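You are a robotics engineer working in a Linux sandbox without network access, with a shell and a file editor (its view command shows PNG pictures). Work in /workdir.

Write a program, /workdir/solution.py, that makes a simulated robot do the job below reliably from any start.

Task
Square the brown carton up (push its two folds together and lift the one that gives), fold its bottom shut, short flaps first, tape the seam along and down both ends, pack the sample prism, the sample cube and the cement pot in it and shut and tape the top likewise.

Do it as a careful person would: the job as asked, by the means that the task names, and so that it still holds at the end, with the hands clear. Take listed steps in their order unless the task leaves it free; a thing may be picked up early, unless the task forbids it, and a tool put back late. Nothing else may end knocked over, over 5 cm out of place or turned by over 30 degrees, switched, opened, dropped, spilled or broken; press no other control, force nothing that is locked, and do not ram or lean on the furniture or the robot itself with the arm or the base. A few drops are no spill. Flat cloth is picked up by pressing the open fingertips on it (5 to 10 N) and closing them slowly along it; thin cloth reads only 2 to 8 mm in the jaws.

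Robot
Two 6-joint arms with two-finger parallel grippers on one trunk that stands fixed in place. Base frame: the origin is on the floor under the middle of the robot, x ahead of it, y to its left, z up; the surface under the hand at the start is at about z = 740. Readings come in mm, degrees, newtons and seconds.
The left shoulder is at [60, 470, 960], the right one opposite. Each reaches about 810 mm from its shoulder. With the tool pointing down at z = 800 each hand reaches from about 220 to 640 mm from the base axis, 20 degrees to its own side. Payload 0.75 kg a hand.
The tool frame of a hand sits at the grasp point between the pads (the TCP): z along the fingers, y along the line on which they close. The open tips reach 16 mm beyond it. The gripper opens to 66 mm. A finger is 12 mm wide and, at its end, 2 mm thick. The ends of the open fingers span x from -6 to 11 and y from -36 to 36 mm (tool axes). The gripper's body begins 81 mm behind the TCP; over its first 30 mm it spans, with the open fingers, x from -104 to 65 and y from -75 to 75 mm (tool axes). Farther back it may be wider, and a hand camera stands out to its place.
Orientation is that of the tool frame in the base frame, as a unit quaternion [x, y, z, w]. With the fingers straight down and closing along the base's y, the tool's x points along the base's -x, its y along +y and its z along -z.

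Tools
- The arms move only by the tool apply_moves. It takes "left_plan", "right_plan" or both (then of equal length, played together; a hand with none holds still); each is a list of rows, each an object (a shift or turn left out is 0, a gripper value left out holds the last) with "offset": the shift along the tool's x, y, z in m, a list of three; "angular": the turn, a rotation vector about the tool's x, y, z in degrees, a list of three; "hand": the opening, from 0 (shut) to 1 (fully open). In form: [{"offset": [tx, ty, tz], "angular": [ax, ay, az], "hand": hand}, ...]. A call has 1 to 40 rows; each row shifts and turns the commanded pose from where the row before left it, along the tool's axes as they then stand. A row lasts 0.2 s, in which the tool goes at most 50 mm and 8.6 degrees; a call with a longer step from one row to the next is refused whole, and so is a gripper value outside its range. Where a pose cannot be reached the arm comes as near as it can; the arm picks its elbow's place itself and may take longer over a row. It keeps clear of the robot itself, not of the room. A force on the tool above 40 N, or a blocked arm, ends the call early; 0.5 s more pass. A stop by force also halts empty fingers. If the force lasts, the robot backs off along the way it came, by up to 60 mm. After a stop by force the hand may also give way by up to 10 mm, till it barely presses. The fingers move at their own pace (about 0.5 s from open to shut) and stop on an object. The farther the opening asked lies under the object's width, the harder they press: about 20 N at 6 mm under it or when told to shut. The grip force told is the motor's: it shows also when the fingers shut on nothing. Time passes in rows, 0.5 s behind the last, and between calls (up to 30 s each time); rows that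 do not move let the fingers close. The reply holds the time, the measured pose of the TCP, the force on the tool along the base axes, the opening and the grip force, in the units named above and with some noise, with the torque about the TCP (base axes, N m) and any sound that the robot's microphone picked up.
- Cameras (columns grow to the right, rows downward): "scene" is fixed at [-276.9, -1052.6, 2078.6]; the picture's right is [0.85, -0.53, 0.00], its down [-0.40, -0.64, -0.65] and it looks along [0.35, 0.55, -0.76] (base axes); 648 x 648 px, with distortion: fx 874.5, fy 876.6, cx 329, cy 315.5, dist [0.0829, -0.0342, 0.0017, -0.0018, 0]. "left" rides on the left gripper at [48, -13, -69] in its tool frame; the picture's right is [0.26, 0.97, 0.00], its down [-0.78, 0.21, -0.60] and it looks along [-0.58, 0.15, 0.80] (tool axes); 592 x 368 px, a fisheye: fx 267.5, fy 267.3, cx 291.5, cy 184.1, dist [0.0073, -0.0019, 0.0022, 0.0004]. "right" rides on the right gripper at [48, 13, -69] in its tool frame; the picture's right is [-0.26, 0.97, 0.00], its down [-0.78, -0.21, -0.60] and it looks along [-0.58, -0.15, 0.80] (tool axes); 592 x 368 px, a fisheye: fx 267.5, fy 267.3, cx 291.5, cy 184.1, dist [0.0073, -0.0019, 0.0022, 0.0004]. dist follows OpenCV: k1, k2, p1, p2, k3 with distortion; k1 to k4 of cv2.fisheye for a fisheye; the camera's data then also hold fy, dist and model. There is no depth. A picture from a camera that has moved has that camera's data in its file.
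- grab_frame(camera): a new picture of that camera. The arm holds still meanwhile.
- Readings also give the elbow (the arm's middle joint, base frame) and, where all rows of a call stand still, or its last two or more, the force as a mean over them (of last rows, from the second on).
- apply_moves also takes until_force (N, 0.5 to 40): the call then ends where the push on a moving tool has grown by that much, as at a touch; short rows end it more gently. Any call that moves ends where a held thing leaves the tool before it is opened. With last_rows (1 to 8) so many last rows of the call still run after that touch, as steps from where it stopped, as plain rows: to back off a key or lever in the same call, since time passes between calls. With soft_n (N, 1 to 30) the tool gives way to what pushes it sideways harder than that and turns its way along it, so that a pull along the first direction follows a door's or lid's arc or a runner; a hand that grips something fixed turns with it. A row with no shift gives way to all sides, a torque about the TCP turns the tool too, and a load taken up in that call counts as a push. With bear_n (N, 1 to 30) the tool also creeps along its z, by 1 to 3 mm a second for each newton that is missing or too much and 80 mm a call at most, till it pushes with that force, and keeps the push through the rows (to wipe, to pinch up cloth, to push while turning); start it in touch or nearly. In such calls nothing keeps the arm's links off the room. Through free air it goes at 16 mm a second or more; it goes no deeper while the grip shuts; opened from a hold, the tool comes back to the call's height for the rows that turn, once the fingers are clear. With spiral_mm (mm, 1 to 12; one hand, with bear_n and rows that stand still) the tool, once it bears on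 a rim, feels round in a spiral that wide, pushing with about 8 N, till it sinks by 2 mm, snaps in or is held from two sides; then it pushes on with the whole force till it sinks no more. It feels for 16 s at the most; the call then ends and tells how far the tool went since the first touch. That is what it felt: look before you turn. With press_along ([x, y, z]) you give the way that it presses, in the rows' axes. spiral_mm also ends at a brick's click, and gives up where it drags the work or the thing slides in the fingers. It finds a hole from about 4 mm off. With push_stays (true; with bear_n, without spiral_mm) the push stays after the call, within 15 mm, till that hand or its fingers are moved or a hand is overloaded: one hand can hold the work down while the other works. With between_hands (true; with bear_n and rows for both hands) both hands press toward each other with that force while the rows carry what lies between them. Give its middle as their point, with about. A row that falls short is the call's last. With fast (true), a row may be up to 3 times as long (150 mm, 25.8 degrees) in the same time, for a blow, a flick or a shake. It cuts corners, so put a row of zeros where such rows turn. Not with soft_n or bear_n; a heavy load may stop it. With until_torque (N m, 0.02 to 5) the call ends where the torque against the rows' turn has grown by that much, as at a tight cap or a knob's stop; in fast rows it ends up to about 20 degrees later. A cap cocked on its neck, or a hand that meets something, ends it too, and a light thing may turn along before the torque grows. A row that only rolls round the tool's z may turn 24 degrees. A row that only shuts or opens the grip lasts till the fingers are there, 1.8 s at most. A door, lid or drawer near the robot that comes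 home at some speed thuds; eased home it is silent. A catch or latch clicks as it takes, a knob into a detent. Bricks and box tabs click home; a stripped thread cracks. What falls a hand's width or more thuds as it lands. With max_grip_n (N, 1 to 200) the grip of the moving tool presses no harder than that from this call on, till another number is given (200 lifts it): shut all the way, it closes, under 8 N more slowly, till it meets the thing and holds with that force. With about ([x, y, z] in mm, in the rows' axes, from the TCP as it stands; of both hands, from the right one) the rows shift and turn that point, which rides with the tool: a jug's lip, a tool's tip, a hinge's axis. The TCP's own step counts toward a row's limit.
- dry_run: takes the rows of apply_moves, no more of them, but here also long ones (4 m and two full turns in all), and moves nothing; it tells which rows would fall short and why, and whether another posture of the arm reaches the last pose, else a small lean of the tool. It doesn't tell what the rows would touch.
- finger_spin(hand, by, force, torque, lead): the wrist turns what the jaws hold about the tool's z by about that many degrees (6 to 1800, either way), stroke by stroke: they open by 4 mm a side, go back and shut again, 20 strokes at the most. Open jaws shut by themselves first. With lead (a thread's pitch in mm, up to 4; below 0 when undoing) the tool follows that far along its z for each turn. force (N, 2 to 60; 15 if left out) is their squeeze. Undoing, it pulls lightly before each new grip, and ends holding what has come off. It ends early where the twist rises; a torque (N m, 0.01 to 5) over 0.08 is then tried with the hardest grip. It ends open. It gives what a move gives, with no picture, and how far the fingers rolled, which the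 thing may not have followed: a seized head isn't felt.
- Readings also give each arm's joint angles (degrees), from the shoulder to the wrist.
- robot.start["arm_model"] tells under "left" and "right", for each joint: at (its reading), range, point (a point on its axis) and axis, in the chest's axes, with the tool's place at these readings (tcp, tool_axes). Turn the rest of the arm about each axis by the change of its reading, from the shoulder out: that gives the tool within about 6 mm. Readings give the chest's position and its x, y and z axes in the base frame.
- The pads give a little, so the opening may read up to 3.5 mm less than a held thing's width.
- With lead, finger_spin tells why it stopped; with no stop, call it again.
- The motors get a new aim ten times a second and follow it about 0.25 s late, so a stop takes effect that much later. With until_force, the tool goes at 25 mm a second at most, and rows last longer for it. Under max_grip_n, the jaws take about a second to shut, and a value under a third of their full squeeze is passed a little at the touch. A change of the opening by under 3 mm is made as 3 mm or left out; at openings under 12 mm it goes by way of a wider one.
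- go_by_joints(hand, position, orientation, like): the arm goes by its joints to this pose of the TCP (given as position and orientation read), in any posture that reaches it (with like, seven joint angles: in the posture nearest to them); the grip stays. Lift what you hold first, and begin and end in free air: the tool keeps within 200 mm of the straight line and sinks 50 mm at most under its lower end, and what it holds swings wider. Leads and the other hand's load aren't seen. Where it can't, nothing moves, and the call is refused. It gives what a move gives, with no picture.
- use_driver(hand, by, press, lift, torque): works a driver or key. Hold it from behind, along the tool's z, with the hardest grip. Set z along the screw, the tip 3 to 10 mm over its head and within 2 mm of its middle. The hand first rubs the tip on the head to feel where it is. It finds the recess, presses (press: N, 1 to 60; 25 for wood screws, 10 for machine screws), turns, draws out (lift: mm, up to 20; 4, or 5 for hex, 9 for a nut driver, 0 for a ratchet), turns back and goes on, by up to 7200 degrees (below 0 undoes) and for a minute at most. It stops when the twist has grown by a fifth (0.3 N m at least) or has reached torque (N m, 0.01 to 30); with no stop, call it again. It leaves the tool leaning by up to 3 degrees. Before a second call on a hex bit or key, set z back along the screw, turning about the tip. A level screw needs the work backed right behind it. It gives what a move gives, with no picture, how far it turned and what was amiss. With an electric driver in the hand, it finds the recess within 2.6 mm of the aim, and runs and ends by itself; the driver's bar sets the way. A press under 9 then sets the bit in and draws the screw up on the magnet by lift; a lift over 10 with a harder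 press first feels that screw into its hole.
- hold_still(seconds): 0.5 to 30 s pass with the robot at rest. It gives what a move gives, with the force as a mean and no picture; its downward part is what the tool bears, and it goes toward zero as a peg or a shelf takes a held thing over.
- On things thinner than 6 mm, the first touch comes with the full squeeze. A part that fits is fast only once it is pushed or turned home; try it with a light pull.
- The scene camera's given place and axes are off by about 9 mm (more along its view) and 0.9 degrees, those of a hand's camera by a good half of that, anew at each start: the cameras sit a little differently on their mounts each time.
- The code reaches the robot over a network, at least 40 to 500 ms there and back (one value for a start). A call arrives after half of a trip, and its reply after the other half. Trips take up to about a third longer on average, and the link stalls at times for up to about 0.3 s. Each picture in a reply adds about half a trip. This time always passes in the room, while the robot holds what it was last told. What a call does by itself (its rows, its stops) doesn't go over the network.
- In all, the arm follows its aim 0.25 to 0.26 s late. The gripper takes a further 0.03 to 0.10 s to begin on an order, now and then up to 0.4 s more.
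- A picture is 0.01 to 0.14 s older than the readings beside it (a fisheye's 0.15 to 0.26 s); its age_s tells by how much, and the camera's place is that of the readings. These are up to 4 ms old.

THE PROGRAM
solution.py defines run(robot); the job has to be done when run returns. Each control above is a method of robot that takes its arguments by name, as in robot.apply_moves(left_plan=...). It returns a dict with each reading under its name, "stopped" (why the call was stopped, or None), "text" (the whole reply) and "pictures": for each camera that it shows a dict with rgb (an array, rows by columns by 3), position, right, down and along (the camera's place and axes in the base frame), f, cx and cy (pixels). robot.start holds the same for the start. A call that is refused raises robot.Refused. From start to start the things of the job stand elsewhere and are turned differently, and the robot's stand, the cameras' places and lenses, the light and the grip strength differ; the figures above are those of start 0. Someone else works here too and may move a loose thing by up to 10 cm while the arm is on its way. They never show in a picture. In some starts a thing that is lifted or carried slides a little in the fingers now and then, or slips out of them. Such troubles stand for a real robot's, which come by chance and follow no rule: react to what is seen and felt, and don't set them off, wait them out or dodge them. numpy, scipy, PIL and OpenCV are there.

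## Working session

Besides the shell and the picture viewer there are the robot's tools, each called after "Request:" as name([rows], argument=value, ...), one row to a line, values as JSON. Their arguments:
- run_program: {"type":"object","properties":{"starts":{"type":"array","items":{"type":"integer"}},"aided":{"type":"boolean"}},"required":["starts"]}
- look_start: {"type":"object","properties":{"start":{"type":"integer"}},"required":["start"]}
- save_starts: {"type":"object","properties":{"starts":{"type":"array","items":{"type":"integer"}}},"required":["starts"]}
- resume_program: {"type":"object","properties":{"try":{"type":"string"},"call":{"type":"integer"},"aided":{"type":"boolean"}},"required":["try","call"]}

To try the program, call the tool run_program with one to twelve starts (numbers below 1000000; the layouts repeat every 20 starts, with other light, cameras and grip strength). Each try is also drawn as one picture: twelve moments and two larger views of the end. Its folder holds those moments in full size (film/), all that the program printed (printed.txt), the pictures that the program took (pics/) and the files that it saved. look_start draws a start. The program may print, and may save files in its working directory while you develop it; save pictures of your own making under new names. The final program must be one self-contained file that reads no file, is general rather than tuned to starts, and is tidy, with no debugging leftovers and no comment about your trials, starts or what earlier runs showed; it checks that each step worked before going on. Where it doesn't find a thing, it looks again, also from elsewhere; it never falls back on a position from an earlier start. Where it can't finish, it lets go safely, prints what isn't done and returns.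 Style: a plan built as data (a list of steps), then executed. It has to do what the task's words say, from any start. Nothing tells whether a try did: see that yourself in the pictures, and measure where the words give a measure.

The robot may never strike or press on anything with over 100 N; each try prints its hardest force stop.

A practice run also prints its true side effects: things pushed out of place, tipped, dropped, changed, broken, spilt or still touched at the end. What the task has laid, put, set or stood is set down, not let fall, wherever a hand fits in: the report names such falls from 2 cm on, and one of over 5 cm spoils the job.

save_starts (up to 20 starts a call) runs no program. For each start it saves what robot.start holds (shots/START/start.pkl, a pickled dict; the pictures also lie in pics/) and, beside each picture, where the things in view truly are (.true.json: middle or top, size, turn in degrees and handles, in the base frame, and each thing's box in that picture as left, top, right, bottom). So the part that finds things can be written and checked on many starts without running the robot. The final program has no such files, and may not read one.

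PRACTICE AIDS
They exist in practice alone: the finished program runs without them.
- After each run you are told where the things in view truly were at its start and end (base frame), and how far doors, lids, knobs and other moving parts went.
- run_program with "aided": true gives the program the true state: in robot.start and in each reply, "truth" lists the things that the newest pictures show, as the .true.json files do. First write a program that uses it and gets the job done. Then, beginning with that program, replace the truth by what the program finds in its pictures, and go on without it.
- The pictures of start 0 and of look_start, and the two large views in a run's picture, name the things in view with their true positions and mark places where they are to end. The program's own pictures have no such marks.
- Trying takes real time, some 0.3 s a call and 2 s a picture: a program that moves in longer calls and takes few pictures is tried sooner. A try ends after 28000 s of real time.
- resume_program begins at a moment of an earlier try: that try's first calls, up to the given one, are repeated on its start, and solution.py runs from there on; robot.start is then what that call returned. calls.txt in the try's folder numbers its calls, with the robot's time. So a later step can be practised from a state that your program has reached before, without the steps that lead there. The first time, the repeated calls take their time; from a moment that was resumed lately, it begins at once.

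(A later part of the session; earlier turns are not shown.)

```bash
cd /workdir && ls dev runs && cat dev/x13.py && cat dev/go dev/lg
```

```text
dev:
cal1.py
cal2.py
cal3.py
cal4.py
calib.py
core.py
dry.py
geo.py
go
lg
mk.py
rect.py
show.py
stiff.py
truth14.pkl
vis0.py
x0.py
x1.py
x10.py
x11.py
x12.py
x13.py
x2.py
x3.py
x4.py
x5.py
x6.py
x7.py
x8.py
x9.py
xbot.py
xhelp.py

runs:
002_start5
003_start5
004_start14
004_start16
005_start14
006_start14
007_start14
008_start14
009_start14
010_start14
011_start14
012_start14
013_start14
014_start14
015_start14
016_start14
017_start14
018_start14
019_start14
020_start14
021_start14
022_start14
START = 14
def main(b):
    C = pose((400, -165, 740), rot(Z, -90)); u = C[:3, 0]
    P = lambda a, z, v=0: apply(C, (a, v, z))
    L = lambda a, z, el=50: tip(P(a, z), u, el, roll=-90, at=(2.5, 0, 16)); R = lambda a, z, el=70: tip(P(a, z), -u, el, roll=90, at=(2.5, 0, 16))
    for s in SIDES: b.joints(s, b.q(s) + vec(0, -5, 0, 0, 0, 0))
    b.look('scene')
    b.glide(left=L(-150, 120), right=R(320, 120), hands={'left': 0, 'right': 0})
    b.move(left=L(-150, 15), right=R(320, 20), rest=2)
    b.move(left=L(-140, 2), right=R(310, 9), rest=2)
    b.move(left=(L(-122, 1), 2*u), right=(R(292, 9.5), -2*u), rest=2, speed=8)
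    b.move(left=(L(-122, 0), 2*u-6*Z), rest=1, speed=8); b.status('anchor')
    arc = lambda th, r=170: vec(122 + r*cosd(th), 3.8 + r*sind(th))
    for part in (((2, 15), (5, 15), (10, 14)), ((15, 12), (20, 10), (30, 8), (40, 6)), ((50, 5), (60, 4), (70, 3), (78, 3))):
        Ls, Rs = [], []
        for th, f in part:
            c = arc(th); d = unit(c - (-120, 4)); Ls.append((L(-122, 0), f*d[0]*u - 6*Z)); Rs.append((R(*c, 70 - th*0.1), -f * (d[0]*u + d[1]*Z)))
        b.move(left=Ls, right=Rs, speed=8); b.status(); b.carton()
    b.move(right=(R(*arc(88), 62), -u - 6*Z), rest=1, speed=8); b.carton()
    b.move(left=[L(-140, 20), L(-160, 100), L(-260, 200)], speed=20); b.carton()
    for th in range(100, 151, 10):
        b.move(right=(R(*arc(th), 62 + (th - 90) / 5), -u - 3*Z), rest=1, speed=8); b.status(f'th{th}', ['right']); b.carton()
    for th in range(140, 69, -10):
        b.move(right=R(*arc(th, 174), 62 + (th - 90) / 5), rest=1, speed=8); b.carton(f'back th{th}')
    b.move(right=shifted(b.cmd('right'), 60*Z + 30*u)); b.wait(5); b.look('scene'); b.carton()
#!/bin/bash
cd /workdir; python3 dev/mk.py "$@" && python3 dev/dry.py
#!/bin/bash
cd /workdir; cat $(ls -d runs/* | tail -1)/log.txt
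```

```bash
cd /workdir && cat dev/core.py dev/xbot.py dev/xhelp.py dev/calib.py
```

```text
import numpy as np, pickle, time, os, json, cv2
from scipy.spatial.transform import Rotation as Rot
from scipy.optimize import least_squares
np.set_printoptions(precision=1, suppress=True, linewidth=200)
X, Y, Z = np.eye(3)
TABLE = 740.0
SIDES = ('left', 'right')
def vec(*a): return np.array(a, float)
def unit(v):
    v = np.asarray(v, float); return v / np.linalg.norm(v)
def rot(axis, deg): return Rot.from_rotvec(unit(axis) * np.radians(deg)).as_matrix()
def rotvec(R): return np.degrees(Rot.from_matrix(R[:3, :3]).as_rotvec())
def from_rotvec(v): return Rot.from_rotvec(np.radians(v)).as_matrix()
def pose(p=(0, 0, 0), R=None):
    T = np.eye(4); T[:3, 3] = p
    if R is not None: T[:3, :3] = R
    return T
def inv(T): return pose(-T[:3, :3].T @ T[:3, 3], T[:3, :3].T)
def apply(T, p): return np.asarray(p, float) @ T[:3, :3].T + T[:3, 3]
def shifted(T, d): return pose(T[:3, 3] + d, T[:3, :3])
def turned(T, axis, deg, about=None):
    R = rot(axis, deg); c = T[:3, 3] if about is None else np.asarray(about, float)
    return pose(c + R @ (T[:3, 3] - c), R @ T[:3, :3])
def aim(z, x=None, y=None):
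    z = unit(z)
    if y is None: y = unit(np.cross(z, x))
    else: y = unit(np.asarray(y, float) - z * np.dot(y, z))
    return np.column_stack([np.cross(y, z), y, z])
def blend(A, B, t):
    return pose(A[:3, 3] + t * (B[:3, 3] - A[:3, 3]), A[:3, :3] @ from_rotvec(t * rotvec(A[:3, :3].T @ B[:3, :3])))
def gap(A, B): return np.linalg.norm(A[:3, 3] - B[:3, 3]), np.linalg.norm(rotvec(A[:3, :3].T @ B[:3, :3]))
def sind(a): return np.sin(np.radians(a))
def cosd(a): return np.cos(np.radians(a))
def heading(a): return vec(cosd(a), sind(a), 0)

UPPER, BEND, FORE, HAND = 305.9, 11.25, 300.0, 199.7
LIMITS = np.array([[-175, 175], [-104, 70], [2, 178], [-175, 175], [-105, 126], [-175, 175]], float)
SIGN = {'left': -1, 'right': 1}
def shoulder(side): return vec(60, -470 * SIGN[side], 960)
def chain(side, q):
    s = SIGN[side]
    R0 = rot(Z, s * q[0]); p0 = shoulder(side)
    elbow = p0 + R0 @ rot(Y, q[1] + BEND) @ Z * UPPER
    R2 = R0 @ rot(Y, q[1] + q[2])
    wrist = elbow + R2 @ Z * FORE
    R3 = R2 @ rot(Z, s * q[3]); R4 = R3 @ rot(Y, q[4]); R5 = R4 @ rot(Z, s * q[5])
    axes = [s * Z, R0 @ Y, R0 @ Y, s * R2 @ Z, R3 @ Y, s * R4 @ Z]
    return pose(wrist + R5 @ Z * HAND, R5), [p0, p0, elbow, wrist, wrist, wrist], axes
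def fk(side, q): return chain(side, q)[0]
def ik(side, T):
    s = SIGN[side]
    w = T[:3, 3] - HAND * T[:3, 2] - shoulder(side)
    d = np.linalg.norm(w)
    if d > UPPER + FORE - 1 or d < 20: return []
    a = np.degrees(np.arctan2(w[1], w[0]))
    el = np.degrees(np.arctan2(np.hypot(w[0], w[1]), w[2]))
    up = el - np.degrees(np.arccos((UPPER**2 + d * d - FORE**2) / (2 * UPPER * d)))
    fo = el + np.degrees(np.arccos((FORE**2 + d * d - UPPER**2) / (2 * FORE * d)))
    M = (rot(Z, a) @ rot(Y, fo)).T @ T[:3, :3]
    out = []
    for k in (1, -1):
        q4 = k * np.degrees(np.arccos(np.clip(M[2, 2], -1, 1)))
        q3 = np.degrees(np.arctan2(k * M[1, 2], k * M[0, 2]))
        q5 = np.degrees(np.arctan2(k * M[2, 1], -k * M[2, 0]))
        out.append(vec(s * a, up - BEND, fo - up + BEND, s * q3, q4, s * q5))
    return out
def margin(q): return float(np.min(np.minimum(q - LIMITS[:, 0], LIMITS[:, 1] - q)))

class Camera:
    def __init__(self, pic):
        self.rgb = pic.get('rgb')
        R = np.column_stack([pic['right'], pic['down'], pic['along']]).astype(float)
        self.T = pose(pic['position'], Rot.from_matrix(R).as_matrix())
        self.f = vec(pic['f'], pic.get('fy', pic['f'])); self.c = vec(pic['cx'], pic['cy'])
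        self.dist = np.asarray(pic.get('dist', np.zeros(5)), float); self.fisheye = pic.get('model') == 'fisheye'
    def lens(self, P):
        k = self.dist
        if self.fisheye:
            r = np.maximum(np.hypot(P[..., 0], P[..., 1]), 1e-9); t = np.arctan2(r, P[..., 2]); t2 = t * t
            g = t * (1 + t2 * (k[0] + t2 * (k[1] + t2 * (k[2] + t2 * k[3])))) / r
            return P[..., :2] * g[..., None] * self.f + self.c
        z = np.maximum(P[..., 2], 1e-6); x, y = P[..., 0] / z, P[..., 1] / z
        r2 = np.minimum(x * x + y * y, 1.2); g = 1 + r2 * (k[0] + r2 * (k[1] + r2 * k[4]))
        return np.stack([x * g + 2 * k[2] * x * y + k[3] * (r2 + 2 * x * x), y * g + k[2] * (r2 + 2 * y * y) + 2 * k[3] * x * y], -1) * self.f + self.c
    def project(self, P, T=None): return self.lens(apply(inv(self.T if T is None else T), P))
    def local_rays(self, uv):
        uv = np.asarray(uv, float).reshape(-1, 2); m = (uv - self.c) / self.f; k = self.dist
        if self.fisheye:
            r = np.maximum(np.linalg.norm(m, axis=1), 1e-9); t = r.copy()
            for _ in range(6):
                t2 = t * t; t = r / (1 + t2 * (k[0] + t2 * (k[1] + t2 * (k[2] + t2 * k[3]))))
            return np.column_stack([m * (np.sin(t) / r)[:, None], np.cos(t)])
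        P = np.column_stack([m, np.ones(len(m))])
        for _ in range(8): P[:, :2] -= (self.lens(P) - uv) / self.f
        return P / np.linalg.norm(P, axis=1, keepdims=True)
    def rays(self, uv): return self.local_rays(uv) @ self.T[:3, :3].T
    def on_plane(self, uv, z):
        d = self.rays(uv); o = self.T[:3, 3]
        return o + d * ((z - o[2]) / d[:, 2])[:, None]

def spin(axis, deg):
    a = np.radians(deg); c, s = np.cos(a), np.sin(a); i, j = (axis + 1) % 3, (axis + 2) % 3
    R = np.zeros(np.shape(a) + (3, 3)); R[..., axis, axis] = 1
    R[..., i, i] = c; R[..., j, j] = c; R[..., i, j] = -s; R[..., j, i] = s
    return R
def fk(side, q):
    q = np.asarray(q, float); s = SIGN[side]
    R0 = spin(2, s * q[..., 0]); R2 = R0 @ spin(1, q[..., 1] + q[..., 2])
    R = R2 @ spin(2, s * q[..., 3]) @ spin(1, q[..., 4]) @ spin(2, s * q[..., 5])
    T = np.zeros(q.shape[:-1] + (4, 4)); T[..., 3, 3] = 1; T[..., :3, :3] = R
    T[..., :3, 3] = shoulder(side) + UPPER * (R0 @ spin(1, q[..., 1] + BEND))[..., 2] + FORE * R2[..., 2] + HAND * R[..., 2]
    return T
def small(x): return pose(x[:3], from_rotvec(x[3:6]))
class Model:
    """x: joint offsets 0:6, base 6:12, camera mount 12:18"""
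    def __init__(self, side, x=None):
        self.side = side; self.x = np.zeros(18) if x is None else np.array(x, float)
        S = pose(shoulder(side)); self.base = S @ small(self.x[6:12]) @ inv(S); self.mount = small(self.x[12:18])
    def true(self, q): return self.base @ fk(self.side, q + self.x[:6])
    def joints(self, T, near):
        qs = [q - self.x[:6] for q in ik(self.side, inv(self.base) @ T)]
        if not qs: return None
        qs = [q + 360 * np.round((near - q) / 360) for q in qs]
        return min(qs, key=lambda q: np.abs(q - near).sum())
STIFF = np.radians([60.0, 240.0, 200.0, 60.0, 125.0, 22.0])
def jacobian(side, q):
    T, pts, axes = chain(side, q)
    return np.array([np.r_[np.cross(a, T[:3, 3] - p) / 1000, a] for p, a in zip(pts, axes)]).T
def weight_torque(side, q):
    T, pts, axes = chain(side, q)
    ms = [(0.75, (pts[2] + pts[3]) / 2, 2), (0.77, apply(T, (-10, 0, -112)), 5)]
    return np.array([sum(m * 9.81e-3 * np.dot(np.cross(c - pts[j], -Z), axes[j]) for m, c, k in ms if k >= j) for j in range(6)])
def lead(side, q, F=None):
    d = -weight_torque(side, q) * vec(0, 0, 0.16, 0.97, 0.44, 0) - vec(0, 0.55, 0, 0, 0, 0)
    if F is not None: d += jacobian(side, q)[:3].T @ F / STIFF
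    return d
import re
class Bot:
    def __init__(self, robot, state=None):
        self.robot = robot; self.last = robot.start; self.n = 0; self.log = []; self.npic = 0
        self.model = {s: Model(s, CALIB[START][s]) for s in SIDES}
        self.qa = {s: self.q(s) for s in SIDES}; self.qc = {s: self.q(s) + lead(s, self.q(s)) for s in SIDES}; self.push = {s: np.zeros(3) for s in SIDES}
        self.truth = {}; self.mem = {}
        if state:
            self.qc, self.qa, self.push = state['qc'], state['qa'], state['push']; self.n = state['n']; self.truth = state['truth']; self.mem = state['mem']
        self.out = open('log.txt', 'w')
        self.take(robot.start, 0)
    def say(self, *a): print(f'[{self.n}]', *a, file=self.out); self.out.flush()
    def take(self, r, dn=1):
        self.n += dn
        if 'left_position' in r: self.last = r
        if 'truth' in r:
            for t in r['truth']: self.truth[t['name'].replace('brown carton ', '')] = dict(t, time=self.n)
        self.log.append({'n': self.n, 'qc': dict(self.qc), 'qa': dict(self.qa), 'push': dict(self.push), 'truth': dict(self.truth), 'mem': dict(self.mem), 'r': {k: v for k, v in r.items() if k not in ('pictures', 'truth')}})
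        extra = {k: v for k, v in r.items() if k not in ('text', 'truth', 'pictures', 'clock', 'taken', 'arm_model') and not k.startswith(('left_', 'right_', 'chest')) and 'allow a turn' not in k and k != 'stops so far' and v is not None}
        extra = {k: str(v)[:110] for k, v in extra.items() if not k.startswith('stopped in')}
        if extra: self.say('  !', extra)
        return r
    def save(self): pickle.dump(self.log, open('log.pkl', 'wb'))
    def q(self, s): return np.delete(np.array(self.last[s + '_joint angles']), 2)
    def read(self, s): return self.model[s].true(self.q(s))
    def cmd(self, s): return self.model[s].true(self.qa[s])
    def force(self, s): return np.array(self.last.get(s + '_mean force', self.last[s + '_force']))
    def width(self, s): return self.last[s + '_width']
    def solve(self, s, T, near=None):
        q = self.model[s].joints(T, self.qa[s] if near is None else near)
        if q is None or margin(q) < 0.5: raise RuntimeError(f'{s} cannot reach {T[:3,3]} z {T[:3,2]} q {q}')
        return q
    def play(self, Q, hands=None, F=None, **opt):
        """Q: aimed joints per row; F: push per row"""
        n = max(len(p) for p in Q.values())
        for i in range(0, n, 40):
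            plans = {}; hist = {}
            for s, p in Q.items():
                rows = []; A = fk(s, self.qc[s]); hist[s] = [(self.qa[s], self.qc[s], self.push[s])]
                for j in range(i, min(n, i + 40)):
                    self.qa[s] = p[min(j, len(p) - 1)]
                    if F and s in F: self.push[s] = F[s][min(j, len(F[s]) - 1)]
                    self.qc[s] = self.qa[s] + lead(s, self.qa[s], self.push[s]); B = fk(s, self.qc[s]); D = inv(A) @ B; A = B
                    row = {'offset': (D[:3, 3] / 1000).tolist(), 'angular': rotvec(D).tolist()}
                    if hands and s in hands: row['hand'] = float(hands[s])
                    rows.append(row); hist[s].append((self.qa[s], self.qc[s], self.push[s]))
                plans[s + '_plan'] = rows
            r = self.robot.apply_moves(**plans, **opt)
            short = any('out of reach' in k for k in r)
            if r['stopped'] or short or any(k in opt for k in ('soft_n', 'bear_n')):
                self.last = r
                m = re.search(r'row (\d+)', r['stopped'] or '')
                for s in Q:
                    if m and f'({s} hand)' not in r['stopped'] and 'bear_n' not in opt:
                        self.qa[s], self.qc[s], self.push[s] = hist[s][int(m.group(1))]
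                    elif m and "row's line" in r['stopped']:
                        k = int(m.group(1)); h0, h1 = hist[s][k - 1], hist[s][k]
                        a, c = fk(s, h0[1])[:3, 3], fk(s, h1[1])[:3, 3]; d = c - a
                        t = np.dot(np.array(r[s + '_position']) - a, d) / (d @ d) if d @ d > 1e-4 else 1
                        t = min(t, 1)
                        self.qa[s], self.qc[s], self.push[s] = [x + t * (y - x) for x, y in zip(h0, h1)]
                    else:
                        self.qc[s] = self.q(s); self.qa[s] = self.qc[s] - lead(s, self.qc[s]); self.push[s] = np.zeros(3)
            self.take(r)
            if r['stopped'] or short: return r
        return r
    def move(self, left=None, right=None, speed=30, turn=6, hands=None, rest=0, **opt):
        """waypoints: pose or (pose, push)"""
        tg = {s: (T if isinstance(T, list) else [T]) for s, T in (('left', left), ('right', right)) if T is not None}
        tg = {s: [(w[0], np.array(w[1], float)) if isinstance(w, tuple) else (w, np.zeros(3)) for w in v] for s, v in tg.items()}
        m = max(len(v) for v in tg.values()); Q = {s: [self.qa[s]] for s in tg}; F = {s: [] for s in tg}; cur = {s: (self.cmd(s), self.push[s]) for s in tg}
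        for k in range(m):
            nx = {s: v[min(k, len(v) - 1)] for s, v in tg.items()}
            n = max(1, *[int(np.ceil(max((gap(cur[s][0], nx[s][0])[0] + np.linalg.norm(cur[s][1] - nx[s][1])) / speed, gap(cur[s][0], nx[s][0])[1] / turn) - 1e-6)) for s in tg])
            for s in tg:
                for i in range(n):
                    t = (i + 1) / n
                    q = self.solve(s, blend(cur[s][0], nx[s][0], t), Q[s][-1])
                    if np.abs(q - Q[s][-1]).max() > 30: raise RuntimeError(f'{s} jump {Q[s][-1]} {q}')
                    Q[s].append(q); F[s].append(cur[s][1] + t * (nx[s][1] - cur[s][1]))
            cur = nx
        return self.play({s: v[1:] + [v[-1]] * rest for s, v in Q.items()}, hands, F, **opt)
    def glide(self, left=None, right=None, speed=40, turn=7.5, **opt):
        tg = {s: np.array(q, float) for s, q in (('left', left), ('right', right)) if q is not None}
        tg = {s: q if q.ndim == 1 else self.solve(s, q, vec(*self.qa[s][:3], 0, 60, 0)) for s, q in tg.items()}
        n = 1
        while True:
            Q = {s: np.linspace(self.qa[s], tg[s], n + 1) for s in tg}
            g = np.array([gap(a, c) for s in tg for a, c in zip(fk(s, Q[s]), fk(s, Q[s])[1:])])
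            if g[:, 0].max() <= speed and g[:, 1].max() <= turn and max(np.abs(tg[s] - self.qa[s]).max() for s in tg) / n <= 10: break
            n += 1
        return self.play({s: list(p[1:]) + [p[-1]] for s, p in Q.items()}, F={s: [np.zeros(3)] for s in tg}, **opt)
    def grip(self, s, opening, **opt): return self.play({s: [self.qa[s]] * 3}, {s: opening}, **opt)
    def joints(self, s, q):
        q = np.array(q, float)
        if q.ndim == 2: q = self.solve(s, q)
        self.qa[s] = q; self.qc[s] = q + lead(s, q); self.push[s] = np.zeros(3); T = fk(s, self.qc[s])
        return self.take(self.robot.go_by_joints(hand=s, position=T[:3, 3].tolist(), orientation=Rot.from_matrix(T[:3, :3]).as_quat().tolist(), like=np.insert(self.qc[s], 2, 0).tolist()))
    def wait(self, t): return self.take(self.robot.hold_still(seconds=t))
    def look(self, cam, name=None):
        r = self.take(self.robot.grab_frame(camera=cam)); p = r['pictures'][cam]
        self.npic += 1; c = Camera(p)
        if cam in SIDES: c.T = self.read(cam) @ self.model[cam].mount @ CAM[cam]
        pickle.dump({'pic': p, 'T': c.T, 'last': {k: v for k, v in self.last.items() if k != 'pictures'}, 'truth': dict(self.truth), 'cam': cam, 'n': self.n, 'tool': {s: self.read(s) for s in SIDES}}, open(f'p{self.npic:03d}_{name or cam}.pkl', 'wb'))
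        return c
    def status(self, tag='', sides=SIDES):
        o = [tag]
        for s in sides:
            o.append(f"{s[0].upper()} p{np.round(self.read(s)[:3,3]).astype(int)} e{self.read(s)[:3,3]-self.cmd(s)[:3,3]} F{self.force(s)} w{self.width(s):.0f}")
        self.say(*o)
    def carton(self, tag=''):
        t = self.truth; g = lambda n: int(t[n]['now']) if n in t else None
        c = t.get('brown carton', {})
        self.say(tag, '' if c.get('time') == self.n else 'OLD', 'carton', c.get('centre'), c.get('yaw'), c.get('tilt'), 'walls', t['right wall']['now'], 'bot LRFB', [g(k + ' bottom flap') for k in ('left', 'right', 'front', 'back')], 'top', [g(k + ' top flap') for k in ('left', 'right', 'front', 'back')])
def run(robot):
    b = Bot(robot, globals().get('STATE'))
    try: main(b)
    except Exception:
        import traceback; b.say(traceback.format_exc()); print(traceback.format_exc()[-600:])
    b.save()
CAM = {s: pose((48, 12.7*SIGN[s], -70), aim((-0.577, -0.1535*SIGN[s], 0.802), x=(-0.257*SIGN[s], 0.966, 0))) for s in SIDES}
PARK = vec(0, -20, 90, 0, 100, 0)
BODY = np.array([(x, y, z) for x in (-104, 65) for y in (-75, 75) for z in (-81, -130)] + [(0, 36, 16), (0, -36, 16), (-120, 0, -130)], float)
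def tip(p, h, el, roll=0, at=(0, 0, 16)):
    """tool pointing along heading h (vector), el degrees down; its point `at` at p"""
    z = unit(h) * cosd(el) - Z * sind(el)
    R = aim(z, y=np.cross(Z, h)) @ rot(Z, roll)
    return pose(np.asarray(p, float) - R @ vec(*at), R)
def view(b, s, target, frm, near=None, up=15, floor=70):
    """tool pose whose camera at frm looks at target; best roll for the joints"""
    z = unit(np.asarray(target, float) - frm); best = None
    for r in range(0, 360, 15):
        R = aim(z, x=np.cross(z, Z) if abs(z[2]) < .99 else X); R = np.column_stack([R[:, 0], R[:, 1], z]) @ rot(Z, r) @ rot(X, -up)
        T = pose(frm, R) @ inv(b.model[s].mount @ CAM[s]); low = apply(T, BODY)[:, 2].min()
        for q in ik(s, inv(b.model[s].base) @ T):
            q = q - b.model[s].x[:6]
            if margin(q) < 5 or low < TABLE + floor: continue
            c = np.abs(q - (b.qa[s] if near is None else near)) @ vec(1, 1, 1, 1, 1, .5) - T[2, 3] * 0.5
            if best is None or c < best[0]: best = (c, q)
    if best is None: raise RuntimeError(f'no view {frm}')
    return best[1]
ROLLER = vec(141, -52, 29)
def gunpose(p, d, gamma):
    r = -unit(d); gz = np.cross(r, Z); gx = cosd(gamma) * r + sind(gamma) * Z
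    R = np.column_stack([gx, np.cross(gz, gx), gz])
    return pose(np.asarray(p, float) - R @ ROLLER, R)
def gunsay(b, tag=''):
    g = b.truth.get('blue tape gun'); G = b.read('right') @ b.mem['hold']
    b.say(tag, 'gun', {k: v for k, v in g.items() if k in ('centre', 'yaw', 'tilt', 'handles', 'time')}, 'model', apply(G, (0, 0, 29)), apply(G, (-93, -17, 29)))
def truehold(b):
    """gun in the right tool, from the truth; gy is taken along the closing axis"""
    if globals().get('DRY'):
        if b.read('right')[2, 3] > 1000: b.mem['hold'] = pose((-27, -17, 100), aim(X, x=Z))
        return
    g = b.truth['blue tape gun']; T = b.read('right'); c = apply(inv(T), g['centre']); h = apply(inv(T), g['handles'][0])
    gy = Y * np.sign(b.mem['hold'][1, 1]); d = c - h; gx = unit(d - gy * (d @ gy))
    R = np.column_stack([gx, gy, np.cross(gx, gy)])
    b.mem['hold'] = pose(c - R @ vec(0, 0, 29), R)
    b.say('hold: handle at', h, 'pivot', round(np.degrees(np.arctan2(gx[0], gx[2])), 1), 'in plane', round(np.degrees(np.arcsin(d @ gy / 94.5) - np.arcsin(17 / 94.5)), 1), 'roller', apply(T @ b.mem['hold'], ROLLER), 'F', b.force('right'), '' if g['time'] == b.n else 'OLD')
CALIB = {14: {'left': [-1.272, -0.235, 0.016, 4.075, 0.72, 0.658, 2.329, 1.892, -2.23, -0.168, -0.064, 0.05, -0.733, 0.451, -1.541, -0.241, 0.144, -0.035], 'right': [-1.724, -0.201, -0.156, 5.302, -1.213, -0.294, -6.979, -4.226, 0.172, 0.39, 0.026, -0.055, 4.457, 0.1, 0.767, -0.077, 0.23, -0.018]}, 16: {'left': [-0.927, -0.098, 0.135, 3.292, -1.699, -0.478, -4.125, 1.031, -1.391, -0.287, -0.028, 0.043, 7.64, 5.056, -2.602, -0.634, -0.396, 0.026], 'right': [1.781, 0.384, -0.389, -5.958, -0.083, -1.019, -3.216, 4.749, 2.179, -0.302, -0.098, 0.056, -1.886, 3.883, 8.609, -0.704, 0.383, -0.045]}}
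```

Request:
run_program(starts=[14], aided=true)

```text
start 14: the program ran to its end; ended at 57 s after 30 calls; force stops 0; side effects: none; picture: runs/023_start14/film.png
truly, at the start (base frame, mm): brown carton middle [400.0, -165.0, 742.0], turned -90.0 degrees; sample prism middle [536.0, 168.0, 760.0], turned -50.0 degrees; brown carton inside top [350.0, -165.0, 828.0], turned -90.0 degrees; sample cube middle [318.0, 72.0, 765.0], turned -53.0 degrees; cement pot middle [417.0, 162.0, 763.0], turned 175.0 degrees; brown carton back wall middle [400.0, -335.0, 752.0], turned to 178.0 degrees (shut 90.0, open 0.0); brown carton right wall middle [400.0, -370.0, 745.0], turned to 2.0 degrees (shut 90.0, open 0.0); brown carton back top flap middle [499.0, -335.0, 752.0], turned to 0.0 degrees (shut 90.0, open 0.0); brown carton back bottom flap middle [301.0, -335.0, 752.0], turned to 0.0 degrees (shut 90.0, open 0.0); brown carton right top flap middle [495.0, -370.0, 745.0], turned to -0.0 degrees (shut 90.0, open 0.0); brown carton right bottom flap middle [305.0, -370.0, 745.0], turned to -0.0 degrees (shut 90.0, open 0.0); brown carton left wall middle [400.0, -130.0, 749.0], turned to 2.0 degrees (shut 90.0, open 0.0); brown carton front top flap middle [499.0, -165.0, 742.0], turned to 0.0 degrees (shut 90.0, open 0.0); brown carton front bottom flap middle [301.0, -165.0, 742.0], turned to 0.0 degrees (shut 90.0, open 0.0); brown carton left top flap middle [495.0, -130.0, 749.0], turned to 0.0 degrees (shut 90.0, open 0.0); brown carton left bottom flap middle [305.0, -130.0, 749.0], turned to 0.0 degrees (shut 90.0, open 0.0)
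truly, at the end (base frame, mm): brown carton middle [423.0, -137.0, 742.0], turned -91.0 degrees; sample prism middle [536.0, 168.0, 760.0], turned -50.0 degrees; brown carton inside top [374.0, -136.0, 829.0], turned -91.0 degrees; sample cube middle [318.0, 72.0, 765.0], turned -53.0 degrees; cement pot middle [417.0, 162.0, 763.0], turned 175.0 degrees; brown carton right wall middle [419.0, -342.0, 745.0], turned to 2.0 degrees (shut 90.0, open 0.0); brown carton back wall middle [420.0, -307.0, 752.0], turned to 178.0 degrees (shut 90.0, open 0.0); brown carton right bottom flap middle [324.0, -340.0, 745.0], turned to -0.1 degrees (shut 90.0, open 0.0); brown carton back bottom flap middle [321.0, -304.0, 751.0], turned to 0.4 degrees (shut 90.0, open 0.0); brown carton right top flap middle [514.0, -344.0, 745.0], turned to -0.1 degrees (shut 90.0, open 0.0); brown carton back top flap middle [518.0, -309.0, 751.0], turned to 0.4 degrees (shut 90.0, open 0.0); blue tape gun middle [414.0, -606.0, 769.0], turned 10.0 degrees; brown carton left wall middle [424.0, -102.0, 749.0], turned to 2.0 degrees (shut 90.0, open 0.0); brown carton left top flap middle [519.0, -104.0, 748.0], turned to 0.3 degrees (shut 90.0, open 0.0); brown carton left bottom flap middle [329.0, -100.0, 748.0], turned to 0.3 degrees (shut 90.0, open 0.0); brown carton front bottom flap middle [324.0, -135.0, 742.0], turned to -0.0 degrees (shut 90.0, open 0.0)
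truly, parts that move: brown carton back wall turns from 90 (shut) to 0 (open) degrees: 178 at the start, 178 to 178 on the way, 178 at the end; brown carton right wall turns from 90 (shut) to 0 (open) degrees: 2 at the start, 2 to 2 on the way, 2 at the end; brown carton back top flap turns from 90 (shut) to 0 (open) degrees: 0 at the start, 0 to 0.4 on the way, 0.4 at the end; brown carton back bottom flap turns from 90 (shut) to 0 (open) degrees: 0 at the start, 0 to 0.4 on the way, 0.4 at the end; brown carton right top flap turns from 90 (shut) to 0 (open) degrees: -0 at the start, -0.1 to -0 on the way, -0.1 at the end; brown carton right bottom flap turns from 90 (shut) to 0 (open) degrees: -0 at the start, -0.1 to -0 on the way, -0.1 at the end; brown carton left wall turns from 90 (shut) to 0 (open) degrees: 2 at the start, 2 to 2 on the way, 2 at the end; brown carton front top flap turns from 90 (shut) to 0 (open) degrees: 0 at the start, 0 to 0 on the way, -0 at the end
```

```bash
cd /workdir && dev/lg; cat dev/x7.py; cat runs/013_start14/log.txt
```

```text
[8] anchor L p[400 -34 755] e[-2.1 -1.5  3.1] F[-1.7  3.6 11. ] w0 R p[ 404 -461  762] e[ 1.1  1.5 -2.2] F[ 2.5 -1.9 -1. ] w0
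[9]  L p[400 -34 753] e[-2.2 -0.9  0.7] F[-3.5 20.5 10.8] w0 R p[ 404 -460  784] e[ 1.2  0.6 -4.4] F[  2.6 -18.2  -2.4] w0
[9]   carton [401.0, -163.0, 748.0] -90.0 3 walls 2.0 bot LRFB [0, 0, 0, 0] top [0, 0, 0, 0]
[10]  L p[404 -31 753] e[1.8 2.1 0.7] F[-2.7 12.9 15.2] w0 R p[ 404 -444  863] e[  1.7 -20.   -4.5] F[ -0.2 -16.1   1.4] w0
[10]   carton [404.0, -157.0, 772.0] -91.0 15 walls 2.0 bot LRFB [0, 0, 0, 0] top [0, 0, 0, 0]
[11]   ! {'stopped': 'stopped in row 9 (right hand): the arm was blocked; the commanded pose is now the measured one'}
[11]  L p[406 -28 753] e[3.2 4.5 0.3] F[-3.1  3.4  3.2] w0 R p[ 413 -431  902] e[3.6 0.1 5.6] F[ 0.1 -0.9  1.1] w0
[11]   carton [408.0, -151.0, 783.0] -89.0 20 walls 2.0 bot LRFB [0, 0, 0, 0] top [0, 0, 0, 0]
[12]   ! {'stopped': 'stopped in row 13 (right hand): the arm was blocked; the commanded pose is now the measured one'}
[12]   carton [423.0, -131.0, 787.0] -91.0 22 walls 2.0 bot LRFB [0, 0, 0, 0] top [0, 0, 0, 0]
[13]   carton [423.0, -137.0, 742.0] -91.0 0 walls 2.0 bot LRFB [0, 0, 0, 0] top [0, 0, 0, 0]
[14] th100 R p[ 400 -263  927] e[-2.7  1.5  1.6] F[-3.2 -1.3 -0.2] w0
[14]   carton [423.0, -137.0, 742.0] -91.0 0 walls 2.0 bot LRFB [0, 0, 0, 0] top [0, 0, 0, 0]
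[15] th110 R p[ 400 -234  920] e[-2.1  1.6  1.7] F[-4.  -1.4 -0.2] w0
[15]   carton [423.0, -137.0, 742.0] -91.0 0 walls 2.0 bot LRFB [0, 0, 0, 0] top [0, 0, 0, 0]
[16] th120 R p[ 401 -207  909] e[-1.8  0.6  2.9] F[-4.1 -2.3  0. ] w0
[16]   carton [423.0, -137.0, 742.0] -91.0 0 walls 2.0 bot LRFB [0, 0, 0, 0] top [0, 0, 0, 0]
[17] th130 R p[ 400 -183  891] e[-2.3  0.4  2.4] F[-2.9 -1.9  0.2] w0
[17]   carton [423.0, -137.0, 742.0] -91.0 0 walls 2.0 bot LRFB [0, 0, 0, 0] top [0, 0, 0, 0]
[18] th140 R p[ 401 -162  870] e[-1.8  0.   2.2] F[-2.9 -1.8  0.6] w0
[18]   carton [423.0, -137.0, 742.0] -91.0 0 walls 2.0 bot LRFB [0, 0, 0, 0] top [0, 0, 0, 0]
[19] th150 R p[ 401 -143  846] e[-1.3  0.8  1.8] F[-3.2 -1.9  0.9] w0
[19]   carton [423.0, -137.0, 742.0] -91.0 0 walls 2.0 bot LRFB [0, 0, 0, 0] top [0, 0, 0, 0]
[20] back th140  carton [423.0, -137.0, 742.0] -91.0 0 walls 2.0 bot LRFB [0, 0, 0, 0] top [0, 0, 0, 0]
[21] back th130  carton [423.0, -137.0, 742.0] -91.0 0 walls 2.0 bot LRFB [0, 0, 0, 0] top [0, 0, 0, 0]
[22] back th120  carton [423.0, -137.0, 742.0] -91.0 0 walls 2.0 bot LRFB [0, 0, 0, 0] top [0, 0, 0, 0]
[23] back th110  carton [423.0, -137.0, 742.0] -91.0 0 walls 2.0 bot LRFB [0, 0, 0, 0] top [0, 0, 0, 0]
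[24] back th100  carton [423.0, -137.0, 742.0] -91.0 0 walls 2.0 bot LRFB [0, 0, 0, 0] top [0, 0, 0, 0]
[25] back th90  carton [423.0, -137.0, 742.0] -91.0 0 walls 2.0 bot LRFB [0, 0, 0, 0] top [0, 0, 0, 0]
[26] back th80  carton [423.0, -137.0, 742.0] -91.0 0 walls 2.0 bot LRFB [0, 0, 0, 0] top [0, 0, 0, 0]
[27] back th70  carton [423.0, -137.0, 742.0] -91.0 0 walls 2.0 bot LRFB [0, 0, 0, 0] top [0, 0, 0, 0]
[30]   carton [423.0, -137.0, 742.0] -91.0 0 walls 2.0 bot LRFB [0, 0, 0, 0] top [0, 0, 0, 0]
START = 14
def main(b):
    g = b.truth['brown carton']; C = pose((*g['centre'][:2], 740), rot(Z, g['yaw'])); u = C[:3, 0]
    P = lambda a, z, v=0: apply(C, (a, v, z))
    for s in SIDES: b.joints(s, b.q(s) + vec(0, -5, 0, 0, 0, 0))
    b.look('scene')
    L = lambda a, z, el=50: tip(P(a, z), u, el, roll=-90, at=(2.5, 0, 16)); R = lambda a, z, el=68: tip(P(a, z), -u, el, roll=-90, at=(2.5, 0, 16))
    b.glide(left=L(-150, 120), right=R(320, 120), hands={'left': 0, 'right': 0})
    b.move(left=L(-150, 15), right=R(320, 20), rest=2); b.status('above')
    b.move(left=L(-140, 2), right=R(310, 9), rest=2); b.status('down')
    b.move(left=(L(-122, 1), 2*u), right=(R(292, 9.5), -2*u), rest=2, speed=8); b.status('touch')
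    b.move(left=(L(-122, 0), 2*u-8*Z), rest=2, speed=8); b.status('anchor')
    for th, f in ((2, 15), (5, 15), (10, 14), (15, 12), (20, 10), (30, 8), (40, 6), (50, 5), (60, 5), (70, 4), (80, 4), (90, 4), (100, 4)):
        c = vec(122 + 170*cosd(th), 3.8 + 170*sind(th)); d = unit(c - (-120, 4)); F = f * (d[0]*u + d[1]*Z)
        b.move(left=(L(-122, 0), f*d[0]*u - 8*Z), right=(R(*c, 68 - th*0.3), -F), rest=2, speed=8); b.status(f'th{th} f{f}'); b.carton()
        if th in (30, 90): b.look('right'); b.look('left'); b.look('scene')
    b.move(right=shifted(b.cmd('right'), 100*u), speed=10); b.carton('released')
    b.wait(3); b.carton('later'); b.look('scene')
[5] above L p[402  -5 768] e[-0.1 -0.   0.3] F[-0.4  0.9  1.5] w0 R p[ 400 -491  775] e[ 2.1 -0.3  0.4] F[ 0.2 -0.4  1.3] w0
[6] down L p[400 -14 753] e[-2.2  0.9 -0.9] F[-2.9  3.4  2. ] w0 R p[ 401 -481  766] e[ 3.8 -0.4  2.1] F[ 1.1 -0.1  1.7] w0
[7] touch L p[400 -35 755] e[-2.6 -1.9  1.7] F[-4.2  6.3  4.1] w0 R p[ 398 -461  762] e[ 0.3  1.8 -2.2] F[ 2.9 -2.9 -0.3] w0
[8] anchor L p[400 -35 755] e[-2.2 -2.   3. ] F[-2.8  5.9 14.4] w0 R p[ 398 -461  762] e[ 0.5  1.6 -2.3] F[ 3.  -2.4 -0.7] w0
[9] th2 f15 L p[400 -35 754] e[-2.1 -1.9  1.9] F[-4.  21.3 15.4] w0 R p[ 398 -461  762] e[ 0.6  1.6 -2.2] F[  2.6 -17.9  -0.1] w0
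[9]   carton [401.0, -164.0, 742.0] -90.0 0 walls 2.0 bot LRFB [0, 0, 0, 0] top [0, 0, 0, 0]
[10] th5 f15 L p[401 -35 755] e[-1.4 -2.2  2.4] F[-3.1 21.3 14.7] w0 R p[ 397 -462  769] e[-0.6  1.  -4.4] F[  2.  -17.8  -3. ] w0
[10]   carton [400.0, -164.0, 742.0] -90.0 0 walls 4.4 bot LRFB [0, 0, 0, 0] top [0, 0, 0, 0]
[11] th10 f14 L p[401 -35 755] e[-1.7 -2.2  2.4] F[-4.  21.9 15.8] w0 R p[ 396 -460  783] e[-1.6  0.7 -5.1] F[  1.1 -17.9  -1.6] w0
[11]   carton [400.0, -164.0, 742.0] -91.0 0 walls 9.1 bot LRFB [0, 0, 0, 0] top [0, 0, 0, 0]
[12] th15 f12 L p[401 -35 755] e[-1.3 -2.6  3. ] F[-3.8 19.1 15.5] w0 R p[ 396 -458  798] e[-1.9  0.2 -3.9] F[  0.8 -14.9  -1.1] w0
[12]   carton [400.0, -164.0, 742.0] -91.0 0 walls 14.4 bot LRFB [0, 0, 0, 0] top [0, 0, 0, 0]
[13] th20 f10 L p[401 -36 755] e[-1.6 -2.9  2.4] F[-3.3 17.6 16. ] w0 R p[ 395 -455  811] e[-2.6 -0.9 -5.5] F[  0.2 -13.   -0.6] w0
[13]   carton [400.0, -165.0, 742.0] -91.0 0 walls 18.9 bot LRFB [0, 0, 0, 0] top [0, 0, 0, 0]
[14] th30 f8 L p[400 -35 754] e[-2.  -2.6  1.9] F[-1.8 12.5 13.8] w0 R p[ 395 -444  838] e[-2.4 -1.6 -4.3] F[ 0.  -9.1 -0.6] w0
[14]   carton [400.0, -165.0, 742.0] -91.0 0 walls 27.7 bot LRFB [0, 0, 0, 0] top [0, 0, 0, 0]
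[18] th40 f6 L p[400 -35 752] e[-2.6 -2.2 -0.3] F[ 0.5  6.6 11.5] w0 R p[ 398 -429  862] e[ 0.1 -3.3 -4. ] F[ 0.1 -7.9  0.9] w0
[18]   carton [401.0, -165.0, 742.0] -90.0 0 walls 37.4 bot LRFB [0, 0, 0, 0] top [0, 0, 0, 0]
[19] th50 f5 L p[401 -35 753] e[-1.9 -2.2  0.8] F[-2.4  7.6 13.4] w0 R p[ 397 -410  883] e[-0.4 -4.3 -3.9] F[ 1.4 -7.7  2.5] w0
[19]   carton [401.0, -165.0, 742.0] -90.0 0 walls 47.1 bot LRFB [0, 0, 0, 0] top [0, 0, 0, 0]
[20] th60 f5 L p[401 -35 753] e[-1.9 -2.1  0.6] F[-1.7  6.6 13.3] w0 R p[ 397 -386  901] e[-0.9 -3.6 -1.9] F[-0.1 -6.3  4. ] w0
[20]   carton [401.0, -165.0, 742.0] -90.0 0 walls 58.1 bot LRFB [0, 0, 0, 0] top [0, 0, 0, 0]
[21] th70 f4 L p[400 -35 752] e[-2.2 -2.1 -0.2] F[-1.8  6.7 13.3] w0 R p[ 398 -359  915] e[ 0.4 -2.8 -0.1] F[-1.7 -5.7  6.5] w0
[21]   carton [401.0, -166.0, 742.0] -90.0 0 walls 68.8 bot LRFB [0, 0, 0, 0] top [0, 0, 0, 0]
[22] th80 f4 L p[401 -35 753] e[-1.2 -2.1  0.5] F[-3.2  7.1 13.4] w0 R p[ 398 -326  925] e[0.4 1.6 2.3] F[ 1.1 -2.9  3.4] w0
[22]   carton [401.0, -166.0, 743.0] -90.0 0 walls 81.0 bot LRFB [0, 0, 0, 0] top [0, 0, 0, 0]
[23] th90 f4 L p[401 -34 752] e[-1.6 -1.8  0. ] F[-1.2  5.  11.9] w0 R p[ 398 -300  926] e[ 0.2 -1.1  2.2] F[-0.5 -3.4  1.9] w0
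[23]   carton [400.0, -166.0, 743.0] -91.0 0 walls 90.2 bot LRFB [0, 0, 0, 0] top [0, 0, 0, 0]
[27] th100 f4 L p[400 -35 752] e[-2.  -1.9  0.2] F[-3.6  6.7 12.2] w0 R p[ 400 -274  922] e[ 2.4 -4.2  1.1] F[-0.2 -4.9  1.6] w0
[27]   carton [400.0, -215.0, 755.0] -91.0 1 walls 116.2 bot LRFB [0, 0, 0, 0] top [0, 0, 0, 0]
[28] released  carton [401.0, -196.0, 742.0] -90.0 0 walls 76.5 bot LRFB [0, 0, 0, 0] top [0, 0, 0, 0]
[29] later  carton [401.0, -196.0, 742.0] -90.0 0 walls 76.5 bot LRFB [0, 0, 0, 0] top [0, 0, 0, 0]
```

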